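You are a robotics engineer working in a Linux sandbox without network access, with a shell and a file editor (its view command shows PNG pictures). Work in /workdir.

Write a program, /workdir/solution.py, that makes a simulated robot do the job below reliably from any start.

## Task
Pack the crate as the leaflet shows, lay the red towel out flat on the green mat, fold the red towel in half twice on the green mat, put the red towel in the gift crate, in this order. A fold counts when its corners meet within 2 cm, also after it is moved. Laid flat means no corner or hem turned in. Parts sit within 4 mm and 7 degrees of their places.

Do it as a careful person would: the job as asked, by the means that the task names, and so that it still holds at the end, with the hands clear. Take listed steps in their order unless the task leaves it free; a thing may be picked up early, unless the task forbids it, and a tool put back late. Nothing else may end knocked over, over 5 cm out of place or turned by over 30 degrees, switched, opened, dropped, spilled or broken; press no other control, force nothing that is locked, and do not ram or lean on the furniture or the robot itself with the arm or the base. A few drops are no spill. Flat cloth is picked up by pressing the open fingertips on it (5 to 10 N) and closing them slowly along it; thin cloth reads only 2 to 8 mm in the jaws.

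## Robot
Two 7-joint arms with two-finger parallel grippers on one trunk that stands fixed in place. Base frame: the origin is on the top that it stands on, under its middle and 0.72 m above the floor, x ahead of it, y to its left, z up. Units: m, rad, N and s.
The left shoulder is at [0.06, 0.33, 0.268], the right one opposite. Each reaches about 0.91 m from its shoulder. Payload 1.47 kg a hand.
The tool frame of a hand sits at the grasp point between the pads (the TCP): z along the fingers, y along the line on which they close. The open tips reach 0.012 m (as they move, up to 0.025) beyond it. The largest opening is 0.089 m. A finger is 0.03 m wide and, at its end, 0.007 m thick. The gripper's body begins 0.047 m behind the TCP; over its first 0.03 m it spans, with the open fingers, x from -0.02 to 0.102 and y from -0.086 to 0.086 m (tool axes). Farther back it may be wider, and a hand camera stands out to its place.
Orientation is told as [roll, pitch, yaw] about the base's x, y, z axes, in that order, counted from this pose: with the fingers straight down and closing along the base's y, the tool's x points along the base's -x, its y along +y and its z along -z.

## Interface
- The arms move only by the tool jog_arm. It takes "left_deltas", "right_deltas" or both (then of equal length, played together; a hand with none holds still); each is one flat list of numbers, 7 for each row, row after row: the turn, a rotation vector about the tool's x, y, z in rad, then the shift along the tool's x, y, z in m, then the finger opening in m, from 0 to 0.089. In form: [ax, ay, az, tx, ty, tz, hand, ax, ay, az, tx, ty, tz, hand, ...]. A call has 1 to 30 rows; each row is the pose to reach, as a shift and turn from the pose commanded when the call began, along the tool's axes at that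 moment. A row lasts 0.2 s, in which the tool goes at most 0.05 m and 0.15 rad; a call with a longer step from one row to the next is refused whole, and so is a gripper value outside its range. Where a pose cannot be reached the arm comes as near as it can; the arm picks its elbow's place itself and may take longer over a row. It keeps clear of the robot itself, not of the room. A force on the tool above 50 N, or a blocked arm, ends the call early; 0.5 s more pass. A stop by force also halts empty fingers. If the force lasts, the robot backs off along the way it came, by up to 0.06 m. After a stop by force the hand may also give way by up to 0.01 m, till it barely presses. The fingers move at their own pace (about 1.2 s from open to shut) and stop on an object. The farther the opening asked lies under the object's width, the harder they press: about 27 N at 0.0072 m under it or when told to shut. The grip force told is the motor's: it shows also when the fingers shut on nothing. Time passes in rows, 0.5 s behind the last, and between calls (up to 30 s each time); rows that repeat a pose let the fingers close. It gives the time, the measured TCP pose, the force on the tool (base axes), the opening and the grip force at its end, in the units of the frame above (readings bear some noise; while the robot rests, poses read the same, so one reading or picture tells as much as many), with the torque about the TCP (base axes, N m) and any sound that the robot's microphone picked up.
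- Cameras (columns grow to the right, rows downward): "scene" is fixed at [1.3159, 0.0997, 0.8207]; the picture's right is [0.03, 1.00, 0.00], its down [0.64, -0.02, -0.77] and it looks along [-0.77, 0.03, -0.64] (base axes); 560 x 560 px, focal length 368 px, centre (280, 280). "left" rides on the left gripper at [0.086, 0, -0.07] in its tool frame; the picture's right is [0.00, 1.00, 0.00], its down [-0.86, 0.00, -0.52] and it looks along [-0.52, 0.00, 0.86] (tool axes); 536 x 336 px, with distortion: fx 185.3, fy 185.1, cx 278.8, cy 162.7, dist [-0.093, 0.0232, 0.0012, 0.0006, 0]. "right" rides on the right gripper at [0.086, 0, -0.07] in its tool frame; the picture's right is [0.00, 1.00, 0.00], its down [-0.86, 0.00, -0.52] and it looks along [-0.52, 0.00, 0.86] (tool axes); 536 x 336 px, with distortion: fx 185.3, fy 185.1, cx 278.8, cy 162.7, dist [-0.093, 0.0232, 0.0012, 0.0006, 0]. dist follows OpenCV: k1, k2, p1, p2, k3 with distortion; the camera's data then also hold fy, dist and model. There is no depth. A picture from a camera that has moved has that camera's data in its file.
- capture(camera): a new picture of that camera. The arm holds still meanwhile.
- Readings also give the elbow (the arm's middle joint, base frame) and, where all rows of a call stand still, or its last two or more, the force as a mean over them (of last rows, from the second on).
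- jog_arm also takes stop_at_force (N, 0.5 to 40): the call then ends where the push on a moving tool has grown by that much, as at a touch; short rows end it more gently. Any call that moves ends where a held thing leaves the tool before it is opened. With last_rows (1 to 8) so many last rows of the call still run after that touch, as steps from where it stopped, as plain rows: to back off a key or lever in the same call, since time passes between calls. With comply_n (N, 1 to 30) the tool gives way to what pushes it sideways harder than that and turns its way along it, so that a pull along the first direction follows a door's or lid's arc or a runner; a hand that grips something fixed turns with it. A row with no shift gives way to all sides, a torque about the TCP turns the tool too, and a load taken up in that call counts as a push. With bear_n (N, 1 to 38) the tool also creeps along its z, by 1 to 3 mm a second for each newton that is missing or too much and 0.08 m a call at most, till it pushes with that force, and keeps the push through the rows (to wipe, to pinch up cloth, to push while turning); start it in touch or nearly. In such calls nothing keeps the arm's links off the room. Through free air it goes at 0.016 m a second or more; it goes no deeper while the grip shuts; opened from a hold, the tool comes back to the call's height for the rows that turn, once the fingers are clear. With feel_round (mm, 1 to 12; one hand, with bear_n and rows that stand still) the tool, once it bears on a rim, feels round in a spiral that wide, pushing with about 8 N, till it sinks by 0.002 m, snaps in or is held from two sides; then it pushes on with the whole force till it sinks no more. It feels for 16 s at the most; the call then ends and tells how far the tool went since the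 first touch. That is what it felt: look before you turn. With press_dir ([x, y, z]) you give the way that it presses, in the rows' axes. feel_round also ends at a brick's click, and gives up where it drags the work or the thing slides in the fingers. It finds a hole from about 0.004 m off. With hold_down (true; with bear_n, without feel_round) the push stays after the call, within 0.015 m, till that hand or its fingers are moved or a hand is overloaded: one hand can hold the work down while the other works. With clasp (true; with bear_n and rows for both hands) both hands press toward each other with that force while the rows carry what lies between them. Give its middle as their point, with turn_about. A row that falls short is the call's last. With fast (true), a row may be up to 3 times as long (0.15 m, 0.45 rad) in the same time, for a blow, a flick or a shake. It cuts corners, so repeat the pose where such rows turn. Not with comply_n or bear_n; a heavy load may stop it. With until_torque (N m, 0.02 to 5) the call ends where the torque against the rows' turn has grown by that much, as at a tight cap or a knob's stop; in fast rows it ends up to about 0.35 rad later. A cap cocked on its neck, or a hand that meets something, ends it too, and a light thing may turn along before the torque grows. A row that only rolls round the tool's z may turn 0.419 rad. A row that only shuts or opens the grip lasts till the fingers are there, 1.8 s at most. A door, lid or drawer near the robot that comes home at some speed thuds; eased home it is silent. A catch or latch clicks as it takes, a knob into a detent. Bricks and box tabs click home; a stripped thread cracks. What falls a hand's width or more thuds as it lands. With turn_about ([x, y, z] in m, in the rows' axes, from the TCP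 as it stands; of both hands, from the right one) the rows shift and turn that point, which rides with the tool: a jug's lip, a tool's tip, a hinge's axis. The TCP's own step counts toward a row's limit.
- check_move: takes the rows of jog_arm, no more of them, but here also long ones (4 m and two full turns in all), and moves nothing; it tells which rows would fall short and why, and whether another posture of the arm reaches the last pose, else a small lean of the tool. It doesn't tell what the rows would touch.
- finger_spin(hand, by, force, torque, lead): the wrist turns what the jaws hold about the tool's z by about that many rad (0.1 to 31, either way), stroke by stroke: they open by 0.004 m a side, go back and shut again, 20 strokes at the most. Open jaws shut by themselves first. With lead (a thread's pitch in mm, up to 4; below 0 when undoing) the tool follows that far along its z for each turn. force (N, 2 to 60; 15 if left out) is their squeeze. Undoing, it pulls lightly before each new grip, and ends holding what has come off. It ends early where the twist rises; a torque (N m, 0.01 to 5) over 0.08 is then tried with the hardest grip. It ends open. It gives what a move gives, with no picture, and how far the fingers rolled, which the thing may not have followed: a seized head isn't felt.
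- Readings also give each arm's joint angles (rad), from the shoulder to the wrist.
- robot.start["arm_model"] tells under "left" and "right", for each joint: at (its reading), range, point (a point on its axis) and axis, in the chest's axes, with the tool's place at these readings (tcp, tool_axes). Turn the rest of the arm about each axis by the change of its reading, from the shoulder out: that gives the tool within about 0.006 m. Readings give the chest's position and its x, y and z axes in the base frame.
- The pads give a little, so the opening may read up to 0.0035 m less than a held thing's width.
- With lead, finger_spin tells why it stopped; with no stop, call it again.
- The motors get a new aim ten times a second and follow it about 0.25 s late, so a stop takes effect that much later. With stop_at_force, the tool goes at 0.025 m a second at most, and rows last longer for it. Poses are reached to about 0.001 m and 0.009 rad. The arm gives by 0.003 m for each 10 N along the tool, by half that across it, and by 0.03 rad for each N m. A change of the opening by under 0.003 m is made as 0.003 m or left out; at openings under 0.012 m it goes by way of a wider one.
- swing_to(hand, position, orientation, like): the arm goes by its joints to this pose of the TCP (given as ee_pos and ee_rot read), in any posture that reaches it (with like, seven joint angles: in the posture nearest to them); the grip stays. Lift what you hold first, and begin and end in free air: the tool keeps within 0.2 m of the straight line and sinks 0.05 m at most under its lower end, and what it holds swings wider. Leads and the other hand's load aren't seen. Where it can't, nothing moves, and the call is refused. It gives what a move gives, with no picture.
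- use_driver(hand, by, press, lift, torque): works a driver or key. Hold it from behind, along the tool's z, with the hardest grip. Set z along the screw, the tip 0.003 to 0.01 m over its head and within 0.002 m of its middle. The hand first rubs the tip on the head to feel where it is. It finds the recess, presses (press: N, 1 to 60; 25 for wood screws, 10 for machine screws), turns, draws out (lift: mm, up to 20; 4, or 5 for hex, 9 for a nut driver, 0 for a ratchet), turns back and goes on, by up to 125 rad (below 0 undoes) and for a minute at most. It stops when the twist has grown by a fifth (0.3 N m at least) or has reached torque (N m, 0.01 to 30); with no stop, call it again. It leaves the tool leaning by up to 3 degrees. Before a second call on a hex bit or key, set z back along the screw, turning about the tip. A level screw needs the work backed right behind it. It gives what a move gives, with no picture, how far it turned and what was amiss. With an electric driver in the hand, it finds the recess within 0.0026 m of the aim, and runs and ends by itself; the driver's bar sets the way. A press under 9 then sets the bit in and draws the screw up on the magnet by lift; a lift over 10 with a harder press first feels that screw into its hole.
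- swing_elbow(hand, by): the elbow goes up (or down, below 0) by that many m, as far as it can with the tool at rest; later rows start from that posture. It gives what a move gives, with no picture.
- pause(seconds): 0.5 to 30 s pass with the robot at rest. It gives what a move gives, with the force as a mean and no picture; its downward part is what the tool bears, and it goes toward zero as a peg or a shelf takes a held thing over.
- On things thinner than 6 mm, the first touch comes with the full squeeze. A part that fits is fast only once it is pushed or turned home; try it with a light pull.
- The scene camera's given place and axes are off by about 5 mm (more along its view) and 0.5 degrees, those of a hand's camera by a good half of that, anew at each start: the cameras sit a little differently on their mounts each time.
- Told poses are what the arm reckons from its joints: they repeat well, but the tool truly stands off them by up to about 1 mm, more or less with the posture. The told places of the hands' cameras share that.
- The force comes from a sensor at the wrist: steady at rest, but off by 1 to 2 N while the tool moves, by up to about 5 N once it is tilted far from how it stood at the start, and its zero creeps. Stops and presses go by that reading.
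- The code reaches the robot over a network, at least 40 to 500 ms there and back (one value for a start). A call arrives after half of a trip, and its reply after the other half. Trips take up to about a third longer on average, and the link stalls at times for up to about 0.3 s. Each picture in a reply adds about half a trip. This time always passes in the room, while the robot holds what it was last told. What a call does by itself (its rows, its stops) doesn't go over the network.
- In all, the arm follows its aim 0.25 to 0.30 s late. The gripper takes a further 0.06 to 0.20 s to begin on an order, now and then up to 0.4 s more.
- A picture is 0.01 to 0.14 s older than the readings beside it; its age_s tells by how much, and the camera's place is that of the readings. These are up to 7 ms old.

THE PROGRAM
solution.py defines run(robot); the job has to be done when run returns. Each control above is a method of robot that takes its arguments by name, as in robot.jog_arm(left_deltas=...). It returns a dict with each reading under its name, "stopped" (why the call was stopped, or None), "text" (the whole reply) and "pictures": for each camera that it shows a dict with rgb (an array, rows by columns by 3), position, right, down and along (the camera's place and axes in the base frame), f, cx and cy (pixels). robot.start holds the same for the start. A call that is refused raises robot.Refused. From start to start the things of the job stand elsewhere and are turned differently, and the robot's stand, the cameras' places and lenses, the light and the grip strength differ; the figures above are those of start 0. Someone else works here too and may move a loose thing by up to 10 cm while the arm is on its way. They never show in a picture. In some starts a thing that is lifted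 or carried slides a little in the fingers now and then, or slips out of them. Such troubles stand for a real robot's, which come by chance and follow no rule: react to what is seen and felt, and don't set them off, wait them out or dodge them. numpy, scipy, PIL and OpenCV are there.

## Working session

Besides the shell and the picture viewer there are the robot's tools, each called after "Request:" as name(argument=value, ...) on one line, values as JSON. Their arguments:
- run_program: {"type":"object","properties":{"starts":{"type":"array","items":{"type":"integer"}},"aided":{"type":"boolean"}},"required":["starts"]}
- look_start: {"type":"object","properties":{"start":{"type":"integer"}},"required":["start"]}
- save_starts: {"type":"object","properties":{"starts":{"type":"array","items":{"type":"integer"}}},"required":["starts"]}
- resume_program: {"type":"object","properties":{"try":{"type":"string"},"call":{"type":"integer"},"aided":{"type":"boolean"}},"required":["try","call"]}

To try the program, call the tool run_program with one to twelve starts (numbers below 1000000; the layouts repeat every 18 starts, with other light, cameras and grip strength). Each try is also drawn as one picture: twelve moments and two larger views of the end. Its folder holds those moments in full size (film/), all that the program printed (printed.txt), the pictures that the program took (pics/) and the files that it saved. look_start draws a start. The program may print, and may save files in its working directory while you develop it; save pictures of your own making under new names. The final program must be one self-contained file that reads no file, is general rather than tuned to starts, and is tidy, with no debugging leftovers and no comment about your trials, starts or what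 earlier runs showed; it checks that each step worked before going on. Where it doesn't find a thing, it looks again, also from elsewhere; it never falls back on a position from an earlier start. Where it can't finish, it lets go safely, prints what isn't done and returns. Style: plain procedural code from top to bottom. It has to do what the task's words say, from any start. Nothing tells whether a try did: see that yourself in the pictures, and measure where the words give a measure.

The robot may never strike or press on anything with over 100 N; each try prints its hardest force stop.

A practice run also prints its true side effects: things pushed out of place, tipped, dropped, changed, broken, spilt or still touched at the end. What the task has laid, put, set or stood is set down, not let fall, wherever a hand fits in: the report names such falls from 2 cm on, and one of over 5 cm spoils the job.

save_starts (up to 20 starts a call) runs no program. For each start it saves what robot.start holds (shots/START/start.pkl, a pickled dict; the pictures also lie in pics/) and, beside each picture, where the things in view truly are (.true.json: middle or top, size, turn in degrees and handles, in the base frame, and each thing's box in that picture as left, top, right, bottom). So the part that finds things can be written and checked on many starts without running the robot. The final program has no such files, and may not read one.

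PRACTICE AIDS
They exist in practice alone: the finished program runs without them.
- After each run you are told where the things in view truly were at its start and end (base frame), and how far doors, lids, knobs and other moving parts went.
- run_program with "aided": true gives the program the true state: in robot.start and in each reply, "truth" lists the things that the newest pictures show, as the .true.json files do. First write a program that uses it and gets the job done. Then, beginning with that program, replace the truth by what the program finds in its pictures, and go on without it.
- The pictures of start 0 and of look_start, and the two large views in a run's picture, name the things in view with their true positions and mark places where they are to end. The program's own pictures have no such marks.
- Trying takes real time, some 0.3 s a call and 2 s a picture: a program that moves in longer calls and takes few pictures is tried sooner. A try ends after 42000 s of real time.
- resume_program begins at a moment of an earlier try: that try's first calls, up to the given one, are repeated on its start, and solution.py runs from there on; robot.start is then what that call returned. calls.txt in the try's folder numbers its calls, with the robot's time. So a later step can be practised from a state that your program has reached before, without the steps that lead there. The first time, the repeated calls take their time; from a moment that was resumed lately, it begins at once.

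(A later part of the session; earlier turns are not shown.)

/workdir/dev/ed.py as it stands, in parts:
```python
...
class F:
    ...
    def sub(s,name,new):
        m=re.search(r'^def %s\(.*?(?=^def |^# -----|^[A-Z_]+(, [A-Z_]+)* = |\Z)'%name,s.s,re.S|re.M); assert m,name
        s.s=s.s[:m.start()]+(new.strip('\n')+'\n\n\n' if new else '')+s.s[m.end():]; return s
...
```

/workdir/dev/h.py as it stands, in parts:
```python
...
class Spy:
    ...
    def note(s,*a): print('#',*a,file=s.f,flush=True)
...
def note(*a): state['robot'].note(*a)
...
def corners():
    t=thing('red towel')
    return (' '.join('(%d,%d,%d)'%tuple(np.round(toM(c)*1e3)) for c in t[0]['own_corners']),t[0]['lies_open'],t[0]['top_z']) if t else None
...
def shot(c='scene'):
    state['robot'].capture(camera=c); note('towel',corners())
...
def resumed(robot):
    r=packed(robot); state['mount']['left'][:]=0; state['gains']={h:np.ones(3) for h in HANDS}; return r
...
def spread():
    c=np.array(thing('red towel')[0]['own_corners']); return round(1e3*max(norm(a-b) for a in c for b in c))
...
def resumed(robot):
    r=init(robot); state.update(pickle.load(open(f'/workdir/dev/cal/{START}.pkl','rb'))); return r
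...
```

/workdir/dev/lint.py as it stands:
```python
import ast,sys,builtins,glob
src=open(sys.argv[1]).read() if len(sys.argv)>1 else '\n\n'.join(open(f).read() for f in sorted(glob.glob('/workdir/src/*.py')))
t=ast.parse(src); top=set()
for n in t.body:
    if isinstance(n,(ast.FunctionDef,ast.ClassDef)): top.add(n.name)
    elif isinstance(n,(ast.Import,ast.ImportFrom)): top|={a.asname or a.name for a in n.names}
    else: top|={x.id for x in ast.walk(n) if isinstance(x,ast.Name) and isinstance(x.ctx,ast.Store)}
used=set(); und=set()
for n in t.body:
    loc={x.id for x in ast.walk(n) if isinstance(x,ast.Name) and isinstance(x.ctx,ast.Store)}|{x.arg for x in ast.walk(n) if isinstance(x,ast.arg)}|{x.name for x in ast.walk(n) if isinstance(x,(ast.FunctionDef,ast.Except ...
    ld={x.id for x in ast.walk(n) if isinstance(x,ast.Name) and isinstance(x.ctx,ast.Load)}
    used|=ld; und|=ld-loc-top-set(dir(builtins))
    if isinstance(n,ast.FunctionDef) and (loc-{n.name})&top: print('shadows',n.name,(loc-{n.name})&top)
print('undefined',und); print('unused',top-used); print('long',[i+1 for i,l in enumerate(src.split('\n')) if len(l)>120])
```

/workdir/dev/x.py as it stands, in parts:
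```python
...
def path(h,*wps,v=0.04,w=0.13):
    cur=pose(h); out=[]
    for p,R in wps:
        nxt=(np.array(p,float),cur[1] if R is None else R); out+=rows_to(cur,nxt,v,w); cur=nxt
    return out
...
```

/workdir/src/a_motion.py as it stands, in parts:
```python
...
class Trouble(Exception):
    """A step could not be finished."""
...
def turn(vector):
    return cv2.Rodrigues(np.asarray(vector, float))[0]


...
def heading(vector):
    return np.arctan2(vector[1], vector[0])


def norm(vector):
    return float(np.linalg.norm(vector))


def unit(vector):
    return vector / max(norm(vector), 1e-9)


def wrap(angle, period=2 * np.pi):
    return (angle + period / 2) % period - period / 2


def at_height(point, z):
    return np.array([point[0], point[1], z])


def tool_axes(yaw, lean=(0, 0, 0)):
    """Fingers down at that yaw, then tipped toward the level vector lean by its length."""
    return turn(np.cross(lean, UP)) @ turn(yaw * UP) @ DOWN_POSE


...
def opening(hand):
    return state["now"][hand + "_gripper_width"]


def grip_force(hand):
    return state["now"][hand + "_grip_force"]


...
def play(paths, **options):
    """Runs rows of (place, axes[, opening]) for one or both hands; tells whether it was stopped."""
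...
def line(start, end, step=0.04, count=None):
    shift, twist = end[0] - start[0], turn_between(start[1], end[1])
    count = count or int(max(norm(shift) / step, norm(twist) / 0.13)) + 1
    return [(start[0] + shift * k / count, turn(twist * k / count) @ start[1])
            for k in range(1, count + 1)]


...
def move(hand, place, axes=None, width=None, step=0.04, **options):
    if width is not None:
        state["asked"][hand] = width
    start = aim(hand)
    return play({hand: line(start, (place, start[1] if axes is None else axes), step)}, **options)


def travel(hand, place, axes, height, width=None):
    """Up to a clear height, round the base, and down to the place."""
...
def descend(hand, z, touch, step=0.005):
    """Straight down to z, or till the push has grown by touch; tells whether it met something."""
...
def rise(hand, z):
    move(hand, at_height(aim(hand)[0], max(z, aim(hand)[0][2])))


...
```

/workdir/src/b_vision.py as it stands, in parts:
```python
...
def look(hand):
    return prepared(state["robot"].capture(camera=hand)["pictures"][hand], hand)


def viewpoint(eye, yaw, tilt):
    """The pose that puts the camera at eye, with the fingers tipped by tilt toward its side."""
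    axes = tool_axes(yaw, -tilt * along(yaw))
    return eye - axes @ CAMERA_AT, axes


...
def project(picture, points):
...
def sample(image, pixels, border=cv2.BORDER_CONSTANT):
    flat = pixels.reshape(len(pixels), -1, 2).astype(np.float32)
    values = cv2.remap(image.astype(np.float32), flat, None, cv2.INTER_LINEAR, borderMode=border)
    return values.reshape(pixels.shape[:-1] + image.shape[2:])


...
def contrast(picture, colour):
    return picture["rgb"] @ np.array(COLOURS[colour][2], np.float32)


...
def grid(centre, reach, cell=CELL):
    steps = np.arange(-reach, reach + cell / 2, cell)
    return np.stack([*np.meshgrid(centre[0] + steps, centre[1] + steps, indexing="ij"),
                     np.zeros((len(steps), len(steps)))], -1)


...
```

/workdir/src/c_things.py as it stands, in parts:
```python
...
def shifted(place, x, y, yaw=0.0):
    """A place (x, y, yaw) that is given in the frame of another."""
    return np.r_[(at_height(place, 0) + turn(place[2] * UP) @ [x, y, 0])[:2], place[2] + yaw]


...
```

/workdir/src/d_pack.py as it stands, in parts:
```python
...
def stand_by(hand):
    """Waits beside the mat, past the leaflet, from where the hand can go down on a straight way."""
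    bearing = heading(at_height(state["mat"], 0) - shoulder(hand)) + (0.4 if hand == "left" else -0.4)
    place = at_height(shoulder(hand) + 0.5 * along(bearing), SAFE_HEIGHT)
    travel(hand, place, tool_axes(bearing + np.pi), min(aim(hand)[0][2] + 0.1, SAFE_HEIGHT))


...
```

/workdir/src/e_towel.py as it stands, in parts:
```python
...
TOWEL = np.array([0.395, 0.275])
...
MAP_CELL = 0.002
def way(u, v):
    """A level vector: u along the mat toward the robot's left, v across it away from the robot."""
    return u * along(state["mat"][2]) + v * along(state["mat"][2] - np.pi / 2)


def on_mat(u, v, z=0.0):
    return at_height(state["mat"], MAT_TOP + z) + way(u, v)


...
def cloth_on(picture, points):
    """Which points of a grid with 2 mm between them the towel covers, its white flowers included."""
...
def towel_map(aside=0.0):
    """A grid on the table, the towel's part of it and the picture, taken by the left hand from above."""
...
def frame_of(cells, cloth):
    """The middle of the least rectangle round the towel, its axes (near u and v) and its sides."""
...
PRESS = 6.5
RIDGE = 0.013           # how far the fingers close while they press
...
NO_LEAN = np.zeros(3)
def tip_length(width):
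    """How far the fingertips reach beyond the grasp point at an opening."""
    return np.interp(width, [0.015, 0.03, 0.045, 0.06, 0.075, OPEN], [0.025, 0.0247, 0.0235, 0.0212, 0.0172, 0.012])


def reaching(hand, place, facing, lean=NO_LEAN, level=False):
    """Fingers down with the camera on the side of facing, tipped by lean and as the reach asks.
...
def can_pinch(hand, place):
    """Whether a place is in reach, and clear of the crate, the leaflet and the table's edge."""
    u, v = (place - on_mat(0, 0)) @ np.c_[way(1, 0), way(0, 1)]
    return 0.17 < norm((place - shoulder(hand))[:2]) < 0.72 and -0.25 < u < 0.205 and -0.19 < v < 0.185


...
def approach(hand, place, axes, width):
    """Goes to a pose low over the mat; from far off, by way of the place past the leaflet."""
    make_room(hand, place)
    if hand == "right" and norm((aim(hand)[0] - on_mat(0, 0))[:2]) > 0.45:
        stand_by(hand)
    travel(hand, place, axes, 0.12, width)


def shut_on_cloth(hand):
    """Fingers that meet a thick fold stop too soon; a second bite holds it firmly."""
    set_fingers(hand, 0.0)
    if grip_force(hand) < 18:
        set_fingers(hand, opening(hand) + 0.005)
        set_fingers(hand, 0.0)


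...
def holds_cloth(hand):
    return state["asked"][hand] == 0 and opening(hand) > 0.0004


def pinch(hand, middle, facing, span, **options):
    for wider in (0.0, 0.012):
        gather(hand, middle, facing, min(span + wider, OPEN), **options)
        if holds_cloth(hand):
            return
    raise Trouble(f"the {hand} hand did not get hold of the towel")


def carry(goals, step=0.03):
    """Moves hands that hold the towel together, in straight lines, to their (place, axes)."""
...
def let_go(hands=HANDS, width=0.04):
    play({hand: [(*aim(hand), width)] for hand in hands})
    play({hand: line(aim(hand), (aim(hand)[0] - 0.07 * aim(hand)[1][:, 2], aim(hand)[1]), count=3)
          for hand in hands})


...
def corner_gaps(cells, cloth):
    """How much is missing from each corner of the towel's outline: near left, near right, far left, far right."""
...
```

```bash
cd /workdir; ls runs/085_start13 runs/085_start13/pics; cat two.py; grep -v '^#' runs/085_start13/log.txt | cut -c1-170 | tail -32; grep '^#' runs/060_start4/log.txt | cut -c1-160 | tail -20; cat runs/060_start4/solution.py
```

```text
runs/085_start13:
calls.txt
film
film.png
log.txt
pics
printed.txt
solution.py

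runs/085_start13/pics:
289_left.json
289_left.png
296_left.json
296_left.png
306_left.json
306_left.png
330_left.json
330_left.png
import glob,cv2,sys,numpy as np
ims=[]
for r in sys.argv[1:]:
    fs=sorted(glob.glob(f'runs/{r}_start*/pics/*_left.png'))[-3:]
    ims.append(np.hstack([cv2.resize(cv2.imread(f)[:300,60:480],None,fx=1.5,fy=1.5,interpolation=cv2.INTER_CUBIC) for f in (fs*3)[:3]]))
cv2.imwrite('viz/a.png',np.vstack(ims))
16 capture {'camera': 'left'}
17 jog_a t=488.8 (23) r n=15 p=[0.3896, 0.0465, 0.3409] r=[0.002, -0.002, -2.285] F=[0.6, 0.1, 0.4] T=[0.0, 0.09, 0.0] w=0.0284 g=0.1 q=[0.54, 0.08, 0.33, 1.62, -0.03, 1.
18 jog_a t=492.5 (20) r n=15 p=[0.4423, 0.238, 0.0679] r=[0.0, 0.0, 2.36] F=[0.4, -0.6, 0.9] T=[0.11, 0.04, -0.01] w=0.0504 g=0.1 q=[0.92, 0.94, 0.1, 1.09, -0.1, 1.11, 1.
19 jog_a t=494.5 (12) r n=7 p=[0.4424, 0.2385, 0.0383] r=[-0.002, 0.0, 2.361] F=[0.2, -0.5, 0.1] T=[0.09, 0.02, 0.01] w=0.0504 g=0.0 q=[0.92, 0.98, 0.1, 1.1, -0.1, 1.06, 
20 jog_a t=497.1 (16) r n=16 p=[0.4425, 0.239, 0.0279] r=[0.0, 0.0, 2.361] F=[-0.2, -0.6, 1.5] T=[0.09, 0.01, 0.01] w=0.0504 g=0.2 q=[0.92, 1.0, 0.1, 1.1, -0.1, 1.04, 1.8
21 jog_a t=501.6 (30) r n=11 p=[0.4429, 0.2384, 0.03] r=[-0.003, 0.0, 2.356] F=[-1.8, -2.1, 5.9] T=[0.08, 0.07, -0.01] w=0.0136 g=2.9 q=[0.92, 1.0, 0.1, 1.11, -0.09, 1.03
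22 jog_a t=502.5 (6) r n=1 p=[0.4425, 0.2371, 0.0316] r=[-0.002, 0.002, 2.355] F=[-0.1, 0.1, 0.4] T=[0.03, -0.02, -0.01] w=0.0124 g=0.1 q=[0.92, 0.99, 0.1, 1.12, -0.1, 1.
23 jog_a t=503.8 (9) r n=1 p=[0.4412, 0.237, 0.034] r=[0.002, 0.002, 2.356] F=[-2.9, -2.9, 4.0] T=[-0.07, 0.1, 0.0] w=0.0064 g=19.7 q=[0.92, 0.99, 0.1, 1.12, -0.09, 1.05,
24 jog_a t=504.6 (6) r n=1 p=[0.4422, 0.2378, 0.042] r=[-0.002, 0.002, 2.356] F=[-0.6, -0.8, 1.5] T=[0.06, 0.02, 0.01] w=0.0024 g=7.9 q=[0.92, 0.98, 0.1, 1.11, -0.09, 1.0
25 jog_a t=505.9 (10) l n=3 p=[0.327, 0.4031, 0.1228] r=[0.002, -0.503, -1.166] F=[0.3, -0.8, -1.3] T=[0.02, 0.0, 0.04] w=0.004 g=27.7 q=[-0.8, -0.44, 0.2, 2.81, 0.7, 1.0
25 jog_a t=505.9 (10) r n=3 p=[0.401, 0.2283, 0.1196] r=[-0.003, 0.002, 1.972] F=[0.2, -0.5, -0.1] T=[0.11, 0.01, 0.02] w=0.0024 g=8.0 q=[1.0, 0.74, 0.03, 1.29, -0.03, 1.
26 jog_a t=507.8 (13) l n=5 p=[0.2344, 0.3632, 0.1927] r=[0.0, -0.499, -1.166] F=[0.0, -0.7, -1.1] T=[0.0, -0.02, 0.07] w=0.004 g=27.9 q=[-0.88, -1.08, 0.04, 2.94, 0.48, 
26 jog_a t=507.8 (13) r n=5 p=[0.3087, 0.1897, 0.1906] r=[-0.004, 0.002, 1.976] F=[-0.1, -0.5, 0.4] T=[0.09, -0.03, 0.01] w=0.0024 g=8.1 q=[1.08, 0.39, 0.06, 1.65, -0.03,
27 pause t=509.9 (15) l n=0 p=[0.2344, 0.3631, 0.1926] r=[0.001, -0.499, -1.166] F=[0.0, -0.8, -1.2] T=[0.03, -0.03, 0.07] w=0.004 g=28.3 q=[-0.88, -1.08, 0.05, 2.94, 0.4
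27 pause t=509.9 (15) r n=0 p=[0.3092, 0.1899, 0.1901] r=[-0.004, 0.002, 1.974] F=[0.1, -0.5, 0.0] T=[0.09, -0.01, 0.01] w=0.0024 g=7.9 q=[1.08, 0.39, 0.06, 1.64, -0.03, 
28 jog_a t=511.0 (8) l n=2 p=[0.2305, 0.3615, 0.163] r=[0.002, -0.499, -1.167] F=[-0.1, -1.0, -1.0] T=[0.06, -0.02, 0.08] w=0.004 g=28.0 q=[-0.89, -1.08, 0.07, 3.02, 0.51
28 jog_a t=511.0 (8) r n=2 p=[0.3046, 0.1886, 0.1614] r=[-0.004, 0.002, 1.976] F=[-0.1, -0.2, 0.1] T=[0.06, -0.05, 0.01] w=0.0024 g=7.5 q=[1.08, 0.4, 0.06, 1.7, -0.03, 1.
29 jog_a t=513.0 (15) l n=6 p=[0.3002, 0.3911, 0.1178] r=[0.002, -0.499, -1.167] F=[0.0, -1.0, -1.4] T=[0.02, -0.03, 0.08] w=0.004 g=28.0 q=[-0.8, -0.56, 0.18, 2.91, 0.68
29 jog_a t=513.0 (15) r n=6 p=[0.3739, 0.2173, 0.1164] r=[-0.003, -0.003, 1.967] F=[-0.1, -0.7, -0.1] T=[0.13, -0.03, 0.01] w=0.0024 g=8.0 q=[1.02, 0.65, 0.04, 1.45, -0.0
30 jog_a t=515.0 (16) l n=6 p=[0.3734, 0.4224, 0.0428] r=[0.0, -0.501, -1.167] F=[-1.1, -0.8, 0.2] T=[-0.04, -0.06, 0.08] w=0.004 g=27.9 q=[-0.74, 0.01, 0.22, 2.68, 0.83,
30 jog_a t=515.0 (16) r n=6 p=[0.4472, 0.2487, 0.0426] r=[-0.147, -0.002, 1.971] F=[-1.4, -1.0, 2.4] T=[0.12, 0.03, 0.04] w=0.0027 g=9.2 q=[1.02, 0.91, -0.02, 1.26, -0.09
31 jog_a t=516.3 (11) l n=3 p=[0.3917, 0.4302, 0.0394] r=[-0.002, -0.501, -1.166] F=[-1.4, -1.2, 1.9] T=[-0.08, 0.04, 0.03] w=0.0044 g=27.9 q=[-0.73, 0.08, 0.22, 2.61, 0.
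31 jog_a t=516.3 (11) r n=3 p=[0.4642, 0.257, 0.0404] r=[-0.25, -0.004, 1.97] F=[-3.6, -1.9, 5.6] T=[0.1, 0.13, 0.05] w=0.0032 g=10.4 q=[1.04, 0.92, -0.06, 1.28, -0.13, 0
32 jog_a t=518.6 (17) l n=1 p=[0.3919, 0.4303, 0.0384] r=[0.004, -0.494, -1.169] F=[-0.2, -0.9, -1.0] T=[0.04, -0.07, 0.05] w=0.0284 g=0.0 q=[-0.73, 0.08, 0.22, 2.62, 0.8
32 jog_a t=518.6 (17) r n=1 p=[0.4634, 0.257, 0.0408] r=[-0.25, -0.006, 1.97] F=[0.2, -0.6, 0.2] T=[0.1, 0.01, 0.02] w=0.0276 g=0.1 q=[1.04, 0.92, -0.06, 1.28, -0.13, 0.7
33 jog_a t=520.1 (5) l n=3 p=[0.3783, 0.4612, 0.1007] r=[0.005, -0.492, -1.168] F=[0.2, -0.4, -0.7] T=[-0.01, 0.0, 0.0] w=0.0284 g=0.0 q=[-0.78, -0.1, 0.14, 2.58, 0.65, 0
33 jog_a t=520.1 (5) r n=3 p=[0.4499, 0.2496, 0.1052] r=[-0.252, -0.002, 1.97] F=[0.0, -0.5, 0.2] T=[0.07, 0.01, 0.02] w=0.0276 g=0.0 q=[1.06, 0.77, -0.07, 1.35, -0.13, 0
34 jog_a t=524.5 (4) r n=19 p=[0.3894, 0.0459, 0.3382] r=[0.002, 0.0, -2.293] F=[-0.2, -0.6, -0.1] T=[0.13, -0.04, 0.0] w=0.0276 g=0.0 q=[0.68, 0.07, 0.18, 1.64, -0.01, 1
35 jog_a t=528.2 (3) r n=15 p=[0.3782, -0.4157, 0.3395] r=[-0.002, 0.0, 2.882] F=[0.3, -0.5, 0.2] T=[0.09, 0.03, 0.0] w=0.0276 g=0.1 q=[0.14, -0.53, -0.3, 2.19, -0.15, 1.
36 jog_a t=531.7 (3) l n=14 p=[0.3244, 0.262, 0.2741] r=[0.002, 0.206, -2.362] F=[0.5, -0.1, -0.3] T=[0.01, 0.07, 0.01] w=0.0888 g=0.0 q=[-0.32, -0.96, 0.52, 2.59, 0.28, 
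37 swing t=533.2 (1) l n=0 p=[0.3249, 0.2624, 0.2745] r=[0.002, 0.202, -2.36] F=[0.9, 0.0, -0.4] T=[0.0, 0.12, 0.02] w=0.0888 g=0.1 q=[0.29, -0.81, 0.08, 2.6, -0.13, 1.27
38 capture {'camera': 'left'}
# ('(472,15,2) (486,4,3) (493,9,4) (494,15,6)', 0.22, 0.051) [0.7 1.  2.7]
# towel ('(472,15,2) (486,4,3) (493,9,4) (494,15,6)', 0.22, 0.051)
# towel ('(471,13,3) (484,0,3) (491,4,3) (492,13,4)', 0.22, 0.05)
# 22
# ('(472,14,2) (486,1,2) (493,5,3) (494,13,4)', 0.22, 0.05) [-0.2  0.7  3.1]
# towel ('(472,14,3) (486,1,2) (493,5,3) (494,13,4)', 0.22, 0.05)
# towel ('(472,13,3) (484,-1,3) (491,4,4) (493,12,4)', 0.22, 0.049)
# 22
# towel ('(472,14,3) (483,-1,3) (489,3,5) (489,13,5)', 0.22, 0.042)
import sys; sys.path.insert(0,'/workdir')
from dev.h import *
@guarded
def run(robot):
    r=resumed(robot); h='left'
    ax=tool_axes(heading(U+V)+np.pi)
    for p,f in (((0.478,0.02),6),((0.483,0.012),15)):
        travel(h,M(*p,0.08),ax,0.12,0.0); descend(h,0.01,f,step=0.003); note(corners(),force(h)); shot(); rise(h,0.12); r.pause(seconds=2); shot(); note(spread())
    travel('left',*viewpoint(M(0.40,0.06,0.13),rad(-45),0.6),0.12,OPEN); shot('left')
```

```bash
cd /workdir; python two.py 085 >/dev/null 2>&1; grep '^#' runs/079_start13/log.txt | cut -c1-170 | tail -22
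```

```text
# gathered right (-181,1,2) 0.0024 28.5
# taut 0.367 ('(156,105,90) (-207,-12,102) (-206,-24,329) (161,122,329)', 0.09, 0.353)
# laid ('(184,156,1) (-214,161,1) (-211,-74,10) (186,-66,4)', 0.86, 0.03)
# map ('(184,156,1) (-214,161,1) (-212,-61,5) (185,-62,6)', 0.88, 0.02)
# spread (-16,42,0) [0.3922 0.2391] 1.002 [0.004 0.002 0.013 0.005]
# spread (-16,42,0) [0.3922 0.2391] 1.002 [0.004 0.002 0.013 0.005]
# smoothed left (171,-105,0) ('(184,156,1) (-214,161,1) (-211,-59,4) (185,-66,7)', 0.88, 0.02)
# smoothed right (-206,-113,0) ('(184,156,1) (-214,161,1) (-209,-110,12) (180,-113,11)', 0.99, 0.015)
# map ('(184,156,1) (-214,161,1) (-209,-110,12) (180,-113,11)', 0.99, 0.015)
# spread (-16,25,0) [0.3897 0.2736] 1.0 [0.0013 0.0022 0.0057 0.0069]
# spread (-16,25,0) [0.3897 0.2736] 1.0 [0.0013 0.0022 0.0057 0.0069]
# FLAT ('(184,156,1) (-214,161,1) (-209,-110,12) (180,-113,11)', 0.99, 0.015)
# gathered left (-15,137,0) 0.0024 28.2
# gathered right (-17,-87,0) 0.0024 28.0
# hangs ('(-4,141,31) (-11,150,30) (3,-113,34) (44,-117,42)', 0.09, 0.233)
# map ('(-8,153,2) (-11,153,1) (-11,-120,1) (-8,-120,14)', 0.51, 0.017)
# folded (-105,16,0) [0.0004 0.0005] 1.0 [0.0011 0.0032 0.0042 0.0021] 274
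# gathered left (-50,12,0) 0.0196 0.1
# gathered left (-32,12,0) 0.0024 27.8
# gathered right (-193,13,0) 0.002 22.8
# hangs ('(-45,-52,43) (-26,-52,40) (-25,-70,38) (-45,-98,50)', 0.12, 0.188)
# FAILED Trouble('a hand would come too near its own base') [('run', 7), ('fold_again', 1530), ('drape', 1490), ('carry', 1110)]
```

View /workdir/viz/a.png

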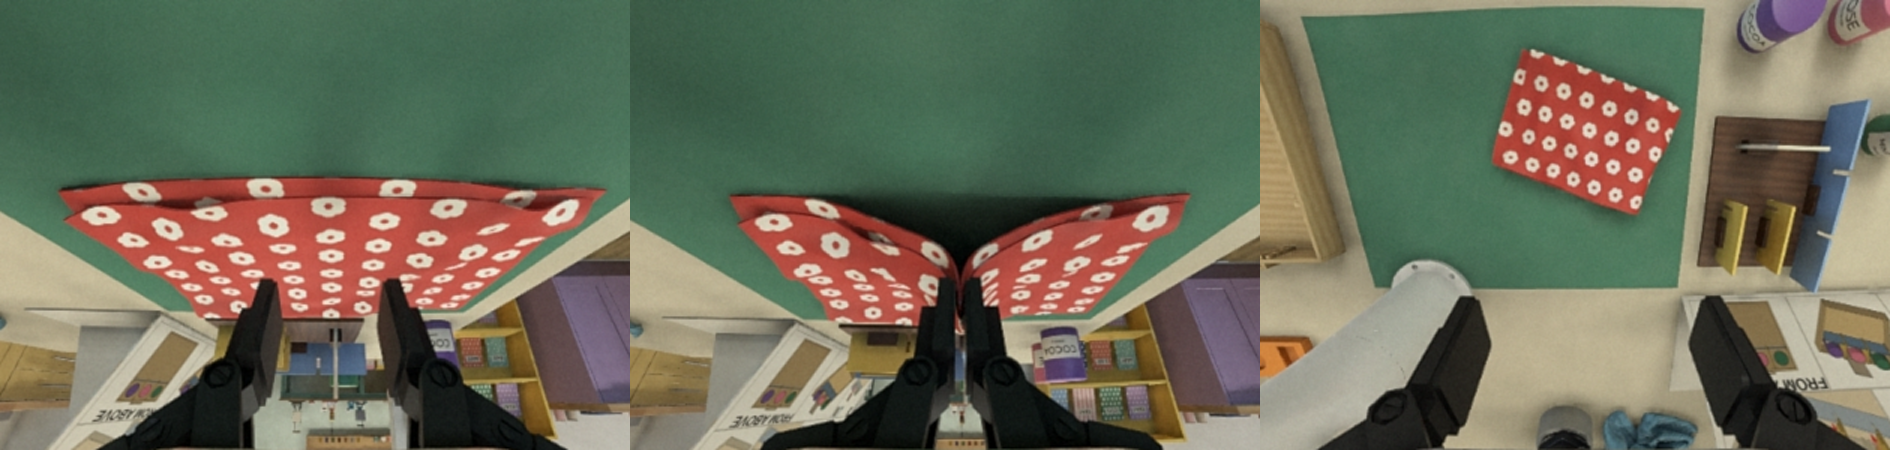

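```bash
cd /workdir; cat runs/0[67]*/log.txt runs/08*/log.txt | grep '^# gathered left' | awk '{print $5}' | sort | uniq -c | head -20; cat runs/058_start4/solution.py; grep '^#' runs/058_start4/log.txt | cut -c1-140; python two.py 058 060
```

```text
     15 0.0
      1 0.0011
      1 0.0012
      3 0.0016
      2 0.0017
      4 0.0019
     18 0.002
     17 0.0023
     19 0.0024
     18 0.0025
      6 0.0026
      3 0.0027
     15 0.0028
      6 0.0029
     13 0.0031
      5 0.0032
      4 0.0033
      1 0.0035
     15 0.0036
      2 0.0037
import sys; sys.path.insert(0,'/workdir')
from dev.h import *
@guarded
def run(robot):
    r=resumed(robot); h='left'; k=variant()
    lo=np.array([-0.2131,-0.0495]); hi=np.array([-0.0166,0.0919]); mid=(lo+hi)/2
    shift=np.array([0.385,0.065])-mid
    if k=='B': e,o,inw=np.array([hi[0],lo[1]]),np.array([lo[0],hi[1]]),np.array([-1,1.])
    if k=='C': o,e,inw=np.array([hi[0],lo[1]]),np.array([lo[0],hi[1]]),np.array([1,-1.])
    W=unit(inw[0]*U+inw[1]*V); D=unit(M(*o)-M(*e)); L=0.235
    ax=tool_axes(heading(U-V))
    sweep(h,M(*e)+0.028*W,ax,0.089,0.0); shot(h)
    move(h,M(*e,L+0.06)+0.7*L*D,step=0.02); r.pause(seconds=1); shot(); note(spread())
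    far=M(*(o+shift))-0.01*D
    travel(h,far+(L+0.07)*UP,ax,L+0.07); r.pause(seconds=1); shot()
    move(h,far+(L+0.0)*UP,step=0.015); shot()
    move(h,M(*(e+shift),0.036)+0.028*W,step=0.012); shot()
    play({h:[(*aim(h),0.03)]}); rise(h,0.15); note(spread())
    travel('left',*viewpoint(M(0.385,0.06,0.22),rad(-135),0.35),0.12,OPEN); shot('left')
# variant B
# swept left 0.0116 [-1.  -0.5  9.5] 23.7
# towel ('(-36,-32,26) (-22,-42,25) (-25,-36,47) (-29,-30,54)', 0.22, 0.057)
# towel ('(-150,44,280) (-135,35,279) (-137,40,301) (-143,45,308)', 0.11, 0.311)
# 32
# towel ('(294,129,291) (308,119,290) (306,124,312) (301,130,320)', 0.11, 0.323)
# towel ('(296,127,223) (310,119,222) (308,124,244) (303,129,251)', 0.11, 0.254)
# towel ('(465,13,24) (479,4,23) (477,8,45) (472,15,52)', 0.19, 0.062)
# 23
# towel ('(472,17,9) (486,8,3) (490,8,21) (491,16,21)', 0.21, 0.052)
```

View /workdir/viz/a.png

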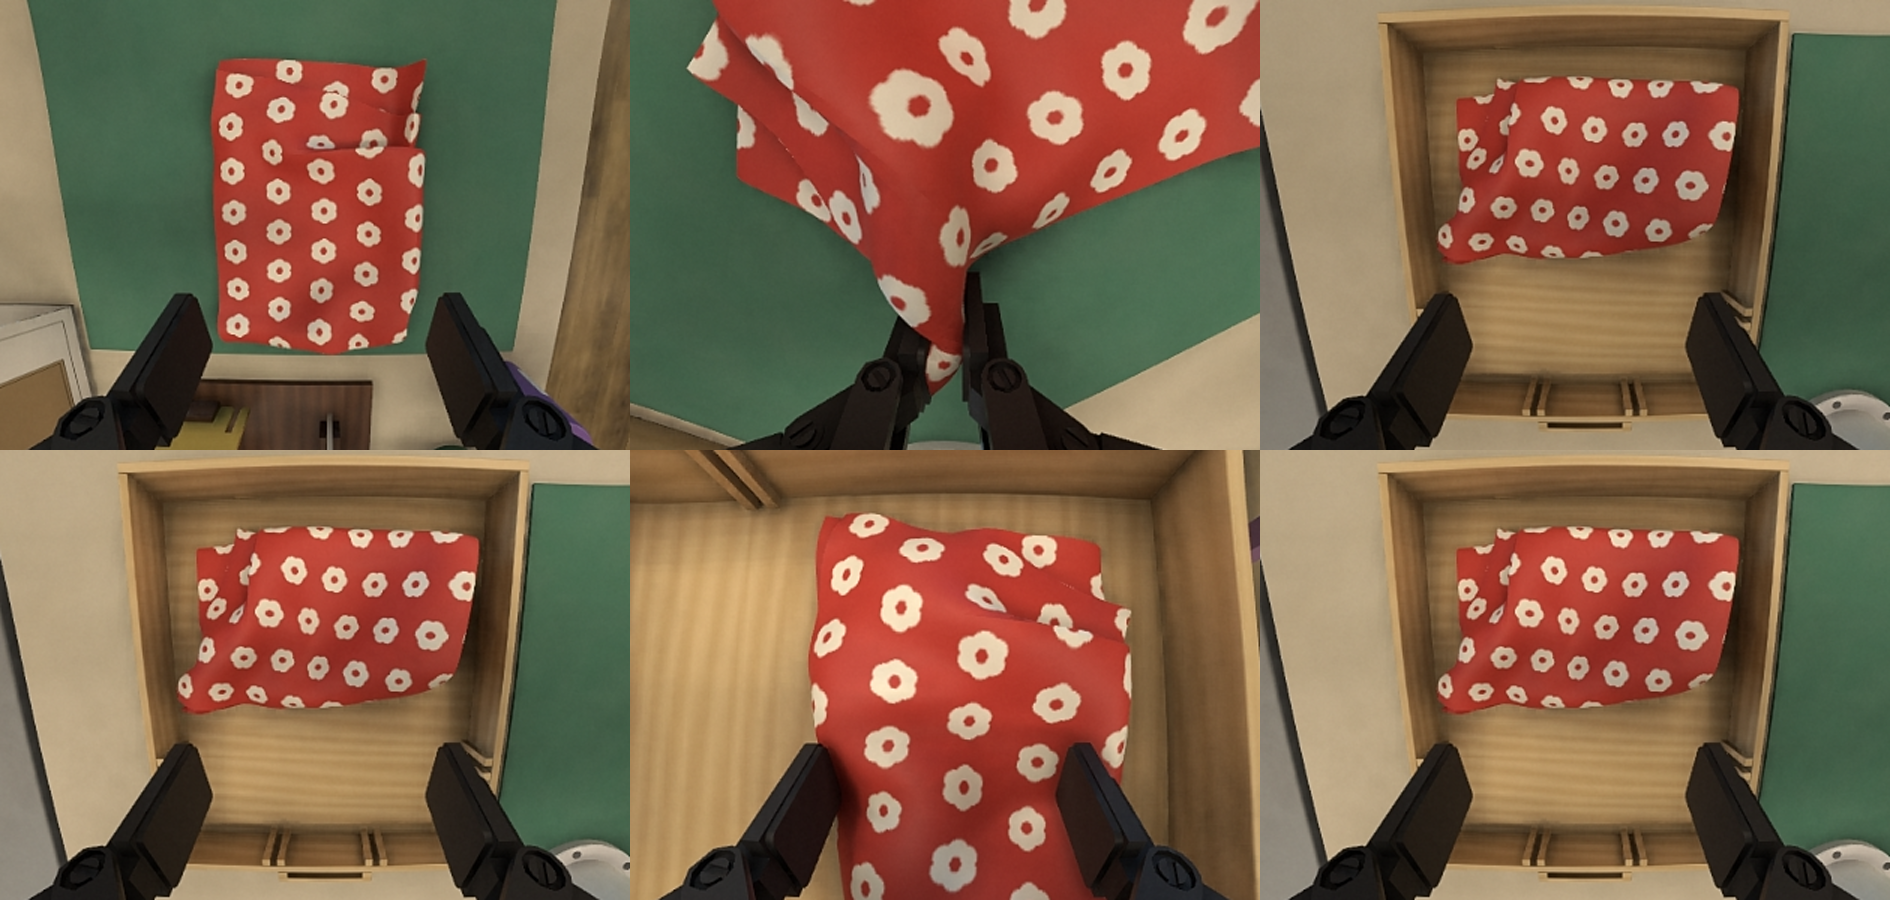

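```bash
cd /workdir; mkdir -p bak/085; cp src/*.py bak/085/; cat dev/ed.py; cat > src/f_fold.py <<'EOF'
# ---------------------------------------------------------------- folding it and putting it away

def drape(direction, path):
    """Lifts the line that the hands hold, so that the two halves hang together, and trails them down.

    The hands turn till their line has that direction. Each step of the path gives the place of its
    middle on the mat, how each hand leans, and the speed.
    """
    held = {hand: aim(hand) for hand in HANDS}
    half = at_height(held["left"][0] - held["right"][0], 0) / 2
    twist = turn(wrap(heading(direction) - heading(half)) * UP)
    for number, (middle, leans, step) in enumerate(path):
        carry({hand: (on_mat(*middle) + side * twist @ half, turn(np.cross(lean, UP)) @ twist @ held[hand][1])
               for hand, side, lean in zip(HANDS, (1, -1), leans)}, step)
        if number == 1:
            state["now"] = state["robot"].pause(seconds=1.5)
            note("hangs", corners())
    let_go(width=0.028)
    stand_by("right")


def measure_fold(size):
    """The frame of the folded towel; too large an outline tells that its corners have not met."""
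    cells, cloth, _ = towel_map(-0.1)
    frame = middle, _, sides = frame_of(cells, cloth)
    note("folded", mm(middle), sides - size, round(cloth.sum() * MAP_CELL ** 2 / sides.prod(), 3), corner_gaps(cells, cloth), spread())
    if np.abs(sides - size).max() > 0.03:
        raise Trouble("the corners of the fold do not meet")
    return frame


def fold_once(middle, axes, sides):
    """Folds the short hems onto each other; they end toward the left."""
    for hand, side in zip(HANDS, (1, -1)):
        pinch(hand, middle + side * (sides[1] / 2 - 0.025) * axes[1], axes[1], 0.042)
    aside, ahead = (NO_LEAN, way(0.6, 0)), (way(-0.3, 0),) * 2      # the right wrist keeps off the left arm
    drape(way(0, 1), (((-0.01, 0.026, 0.12), (NO_LEAN, way(0.3, 0)), 0.03), ((0.0, 0.026, 0.24), aside, 0.03),
                      ((0.02, 0.026, 0.22), aside, 0.03), ((-0.03, 0.026, 0.17), (NO_LEAN, way(0.4, 0)), 0.015),
                      ((-0.18, 0.026, 0.04), ahead, 0.02)))
    return measure_fold(TOWEL / (2, 1))


def draw_back(place, out, far):
    """Presses the open fingertips on the top layer and slides it that far against the way out."""
    approach("left", at_height(place, 0.06), reaching("left", at_height(place, 0.03), out), 0.08)
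    touch_mat("left", tip_length(0.08))
    start = aim("left")
    end = (start[0] - far * out, start[1])
    play({"left": [start] * 2 + line(start, end, 0.003) + [end] * 2}, bear_n=4.0)
    rise("left", 0.07)
    note("drawn", corners())


def hem_near(place, out):
    """Where the towel ends on the line through a place, as the left hand sees it from close by."""
    cells = grid(place, 0.05, MAP_CELL) + (MAT_TOP + 0.001) * UP
    beyond, aside = np.moveaxis((cells - place) @ np.c_[out, np.cross(UP, out)], -1, 0)
    band = (np.abs(aside) < 0.02) & (np.abs(beyond) < 0.015)
    return place + (cloth_on(look("left"), cells)[band].mean() - 0.5) * 0.03 * out


def mat_shows(place):
    picture = look("left")
    return np.median(sample(contrast(picture, "green"), project(picture, grid(place, 0.004, MAP_CELL)))) > 3


def pinch_open_end(middle, out, length):
    """Fingers only pick up the layer that they touch, so they lean onto a bared strip of the lower one."""
    hem, lean = middle + length / 2 * out, -0.5 * out
    for far in DRAWS:
        draw_back(middle - 0.025 * out, out, far)
        travel("left", at_height(hem - 0.02 * out, 0.07), tool_axes(heading(-out), lean), 0.07, 0.045)
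        seen = hem_near(hem, out)
        note("hem", mm(hem), mm(seen))
        hem = seen
        gather("left", hem - 0.016 * out, out, 0.045, lean=lean)
        rise("left", 0.07)
        if holds_cloth("left") and mat_shows(hem - 0.008 * out):
            return
        note("top only", corners())
        move("left", at_height(aim("left")[0], 0.035))
        let_go(["left"], 0.045)
        note("released", corners())
    raise Trouble("the lower layer was not caught")


DRAWS = (0.012, 0.006, 0.006)


def corner_of(middle, axes, sides):
    """The near left corner of the folded towel, where its own four corners meet."""
    return middle + (sides[0] * axes[0] - sides[1] * axes[1]) / 2


def pat(corner, axes):
    """Presses the shut fingertips lightly on the towel's corners, which stand up from being held."""
    place = corner - 0.014 * axes[0] + 0.01 * axes[1]
    travel("left", at_height(place, 0.08), reaching("left", at_height(place, 0.03), axes[0]), 0.09, 0.0)
    descend("left", 0.02, 3.0, step=0.003)
    rise("left", 0.09)
    note("patted", corners(), spread())


def fold_again(middle, axes, sides):
    """Folds the long hems onto each other; the four corners end on the near left."""
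    pinch_open_end(middle, axes[0], sides[0])
    pinch("right", middle + (0.005 - sides[0] / 2) * axes[0], -axes[0], 0.05)
    end, forth = np.array([-0.115, 0.08]), np.array([-0.37, 0.93])
    drape(way(0.93, 0.37), [((*(end - far * forth), z), (NO_LEAN, lean * way(*forth)), step) for far, z, lean, step in (
        (0.07, 0.12, 0.0, 0.03), (0.17, 0.19, 0.0, 0.03), (0.175, 0.16, 0.0, 0.03), (0.1, 0.115, 0.0, 0.015),
        (0.02, 0.04, 0.15, 0.02), (0.0, 0.038, 0.25, 0.01))])
    frame = measure_fold(TOWEL / 2)
    pat(corner_of(*frame), frame[1])
    return frame


def stow(middle, axes, sides):
    """Carries the folded towel by its four corners and trails it down into the crate's large compartment."""
    centre = at_height(shifted(state["crate"], 0, (SIDE_GROOVES_Y + HALF_DEPTH) / 2), 0)
    twist = turn(wrap(state["crate"][2] - heading(axes[0]), np.pi) * UP)
    tip, inward = corner_of(middle, axes, sides) - middle, unit(axes[1] - axes[0])
    pinch("left", middle + tip + 0.03 * inward, -inward, OPEN)
    note("held", corners(), spread())
    hand_axes, length = aim("left")[1], 2 * norm(tip)
    carry({"left": (at_height(middle - 0.4 * tip, length + 0.06), hand_axes)}, 0.02)
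    start = centre - 1.08 * twist @ tip
    travel("left", at_height(start, length + 0.07), twist @ hand_axes, 0.0)
    state["now"] = state["robot"].pause(seconds=1.0)
    shot()
    carry({"left": (at_height(start, length), twist @ hand_axes)}, 0.015)
    shot()
    end = centre + twist @ (tip + 0.03 * inward)
    carry({"left": (at_height(end, 0.04), twist @ hand_axes)}, 0.012)
    let_go(["left"], 0.03)
    note("stowed", corners(), spread())
    travel("left", *viewpoint(at_height(centre, 0.26), heading(way(0, -1)), 0.3), 0.15, OPEN)
    cells = grid(centre, 0.2, MAP_CELL) + 0.015 * UP
    cloth = cloth_on(look("left"), cells)
    frame = frame_of(cells, cloth)
    note("in crate", mm(frame[0]), mm(centre), frame[2])
    pat(corner_of(*frame), frame[1])
    travel("left", *viewpoint(at_height(centre, 0.2), heading(way(0, -1)), 0.3), 0.12, OPEN); look("left")
EOF
cd dev; python - <<'EOF'
from ed import F
with F('e_towel.py') as f:
    f.sub('gather','''def touch_mat(hand, tips):
    """Lowers fingertips that reach that far beyond the grasp point till they touch the cloth."""
    return descend(hand, tips + 0.015, 3.0) or descend(hand, tips - 0.008, 3.0, step=0.0015)


def gather(hand, middle, facing, span, lean=NO_LEAN, above=0.045):
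    """Presses the open fingertips on the cloth to both sides of middle, and closes them along it."""
    if not can_pinch(hand, middle):
        raise Trouble(f"the {hand} hand cannot reach the towel")
    axes = reaching(hand, at_height(middle, 0.03), facing, lean, level=True)

    def row(width, z):
        return at_height(middle, z) - tip_length(width) * axes[:, 2], axes, width

    approach(hand, *row(span, above))
    touch_mat(hand, tip_length(span))
    widths = [span, span, *np.linspace(span, RIDGE, int(span / 0.006)), RIDGE]
    for _ in range(2):
        z = (aim(hand)[0] + tip_length(opening(hand)) * axes[:, 2])[2]
        play({hand: [row(width, z) for width in widths]}, bear_n=PRESS)
        widths = [width for width in widths if width < opening(hand) - 0.004]
        if "left the tool" not in (state["now"]["stopped"] or "") or not widths:
            break
    rise(hand, aim(hand)[0][2] + 0.0065)     # the table's drag would hold the fingers back
    shut_on_cloth(hand)
    rise(hand, aim(hand)[0][2] + 0.01)
    note("gathered", hand, mm(middle), opening(hand), grip_force(hand))
''')
EOF
cd ..; python dev/lint.py; cat > solution.py <<'EOF'
import sys; sys.path.insert(0,'/workdir')
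from dev.h import *
@guarded
def run(robot):
    r=resumed(robot)
    stow(*fold_again(M(-0.105,0.016),np.array([U,V]),np.array([0.1979,0.2755])))
EOF
```

```text
"tiny editor for src/: replace whole functions or strings"
import re
class F:
    def __init__(s,p): s.p='/workdir/src/'+p; s.s=open(s.p).read()
    def sub(s,name,new):
        m=re.search(r'^def %s\(.*?(?=^def |^# -----|^[A-Z_]+(, [A-Z_]+)* = |\Z)'%name,s.s,re.S|re.M); assert m,name
        s.s=s.s[:m.start()]+(new.strip('\n')+'\n\n\n' if new else '')+s.s[m.end():]; return s
    def rep(s,a,b):
        assert s.s.count(a)==1,(s.s.count(a),a); s.s=s.s.replace(a,b); return s
    def __enter__(s): return s
    def __exit__(s,t,*a):
        if t is None: open(s.p,'w').write(s.s.rstrip('\n')+'\n')
undefined {'spread', 'note', 'mm', 'corners', 'thing', 'shot'}
unused {'put_tin', 'stow', 'board_yaws', 'measure_boards', 'measure_crate', 'lay_out', 'take_board', 'spot_crate', 'take_tin', 'spot_tin', 'fold_again', 'fold_once', 'put_board', 'survey'}
long [815, 883, 1309, 1503]
```

```bash
cd /workdir; sed -i 's/0.03 \* inward, -inward, OPEN/0.03 * inward, inward, OPEN/' src/f_fold.py
```

```text
(no output)
```

Request:
resume_program(try="079_start13", call=245, aided=true)

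```text
start 13: the program ran to its end; ended at 621 s after 71 calls; force stops 0; side effects: none; picture: runs/086_start13/film.png
truly, at the start (base frame, m): long divider middle [0.544, 0.056, 0.031], turned -135.0 degrees; short divider middle [0.47, 0.067, 0.031], turned -135.0 degrees; short divider middle [0.428, 0.11, 0.031], turned -135.0 degrees; greeting board middle [0.527, 0.166, 0.049], turned 135.0 degrees; tea tin middle [0.661, 0.059, 0.035], turned -73.0 degrees; candle tin middle [0.694, 0.203, 0.031], turned -126.0 degrees; cocoa tin middle [0.61, 0.27, 0.033], turned -108.0 degrees; red towel middle [0.269, 0.386, 0.025], its own corners [[0.279, 0.375, 0.004], [0.181, 0.463, 0.009], [0.311, 0.311, 0.047], [0.346, 0.314, 0.004]], 20% lying open; green mat top [0.29, 0.368, 0.003], turned 135.0 degrees; gift crate leaflet middle [0.409, -0.148, 0.133], turned 136.0 degrees
truly, at the end (base frame, m): long divider middle [0.544, 0.056, 0.031], turned -135.0 degrees; short divider middle [0.47, 0.067, 0.031], turned -135.0 degrees; short divider middle [0.428, 0.11, 0.031], turned -135.0 degrees; greeting board middle [0.527, 0.166, 0.049], turned 135.0 degrees; tea tin middle [0.661, 0.059, 0.035], turned -73.0 degrees; candle tin middle [0.694, 0.203, 0.031], turned -126.0 degrees; cocoa tin middle [0.61, 0.27, 0.033], turned -108.0 degrees; red towel middle [0.062, 0.702, 0.012], its own corners [[-0.04, 0.724, 0.006], [-0.046, 0.705, 0.006], [-0.047, 0.7, 0.01], [-0.045, 0.716, 0.026]], 25% lying open; green mat top [0.29, 0.368, 0.003], turned 135.0 degrees; gift crate top [0.064, 0.686, 0.005], turned 135.0 degrees; gift crate middle [0.032, 0.654, 0.021], turned 135.0 degrees; gift crate leaflet middle [0.409, -0.148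, 0.133], turned 136.0 degrees
```

```bash
cd /workdir; grep '^#' runs/086_start13/log.txt | cut -c1-170; cat > pics.py <<'EOF'
"last N hand pictures of a run, in a grid -> viz/a.png"
import glob,cv2,sys,numpy as np
run,n=sys.argv[1],int(sys.argv[2]); cols=int(sys.argv[3]) if len(sys.argv)>3 else 3; skip=int(sys.argv[4]) if len(sys.argv)>4 else 0
fs=sorted(glob.glob(f'runs/{run}*/pics/*.png'),key=lambda f:int(f.split('/')[-1].split('_')[0]))
fs=fs[-n-skip:len(fs)-skip]
ims=[]
for f in fs:
    im=cv2.imread(f)
    im=cv2.resize(im[130:350,250:560],(536,336)) if 'scene' in f else im
    cv2.putText(im,f.split('/')[-1][:-4],(4,330),0,0.6,(0,255,255),2); ims.append(im)
ims+=[np.zeros_like(ims[0])]*(-len(ims)%cols)
cv2.imwrite('viz/a.png',np.vstack([np.hstack(ims[i:i+cols]) for i in range(0,len(ims),cols)]))
EOF
python pics.py 086 9
```

```text
# drawn ('(-13,150,3) (-11,153,1) (-12,-121,1) (-17,-117,14)', 0.52, 0.017)
# hem (-6,16,0) (-7,16,0)
# gathered left (-23,16,0) 0.0036 10.6
# gathered right (-199,16,0) 0.0032 11.8
# hangs ('(41,-37,53) (38,-38,39) (37,-41,40) (45,-66,56)', 0.09, 0.188)
# map ('(14,23,2) (16,1,1) (18,2,2) (11,9,16)', 0.26, 0.027)
# folded (-95,35,0) [-0.0027  0.005 ] 1.0 [0.0068 0.004  0.0072 0.0038] 21
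# patted ('(14,23,2) (16,1,1) (18,1,2) (11,8,15)', 0.26, 0.027) 22
# gathered left (-6,13,0) 0.0048 28.0
# held ('(4,10,10) (8,4,20) (13,4,44) (-8,15,59)', 0.22, 0.062) 51
# towel ('(288,136,277) (289,129,287) (294,127,311) (278,145,325)', 0.12, 0.328)
# towel ('(289,135,206) (291,129,217) (296,127,241) (279,144,255)', 0.12, 0.258)
# stowed ('(477,10,3) (470,-1,14) (476,-6,36) (477,12,44)', 0.25, 0.048) 41
# in crate (392,74,0) (385,64,-3) [0.1885 0.1412]
# patted ('(485,18,3) (476,1,3) (473,-4,7) (483,9,23)', 0.25, 0.034) 25
```

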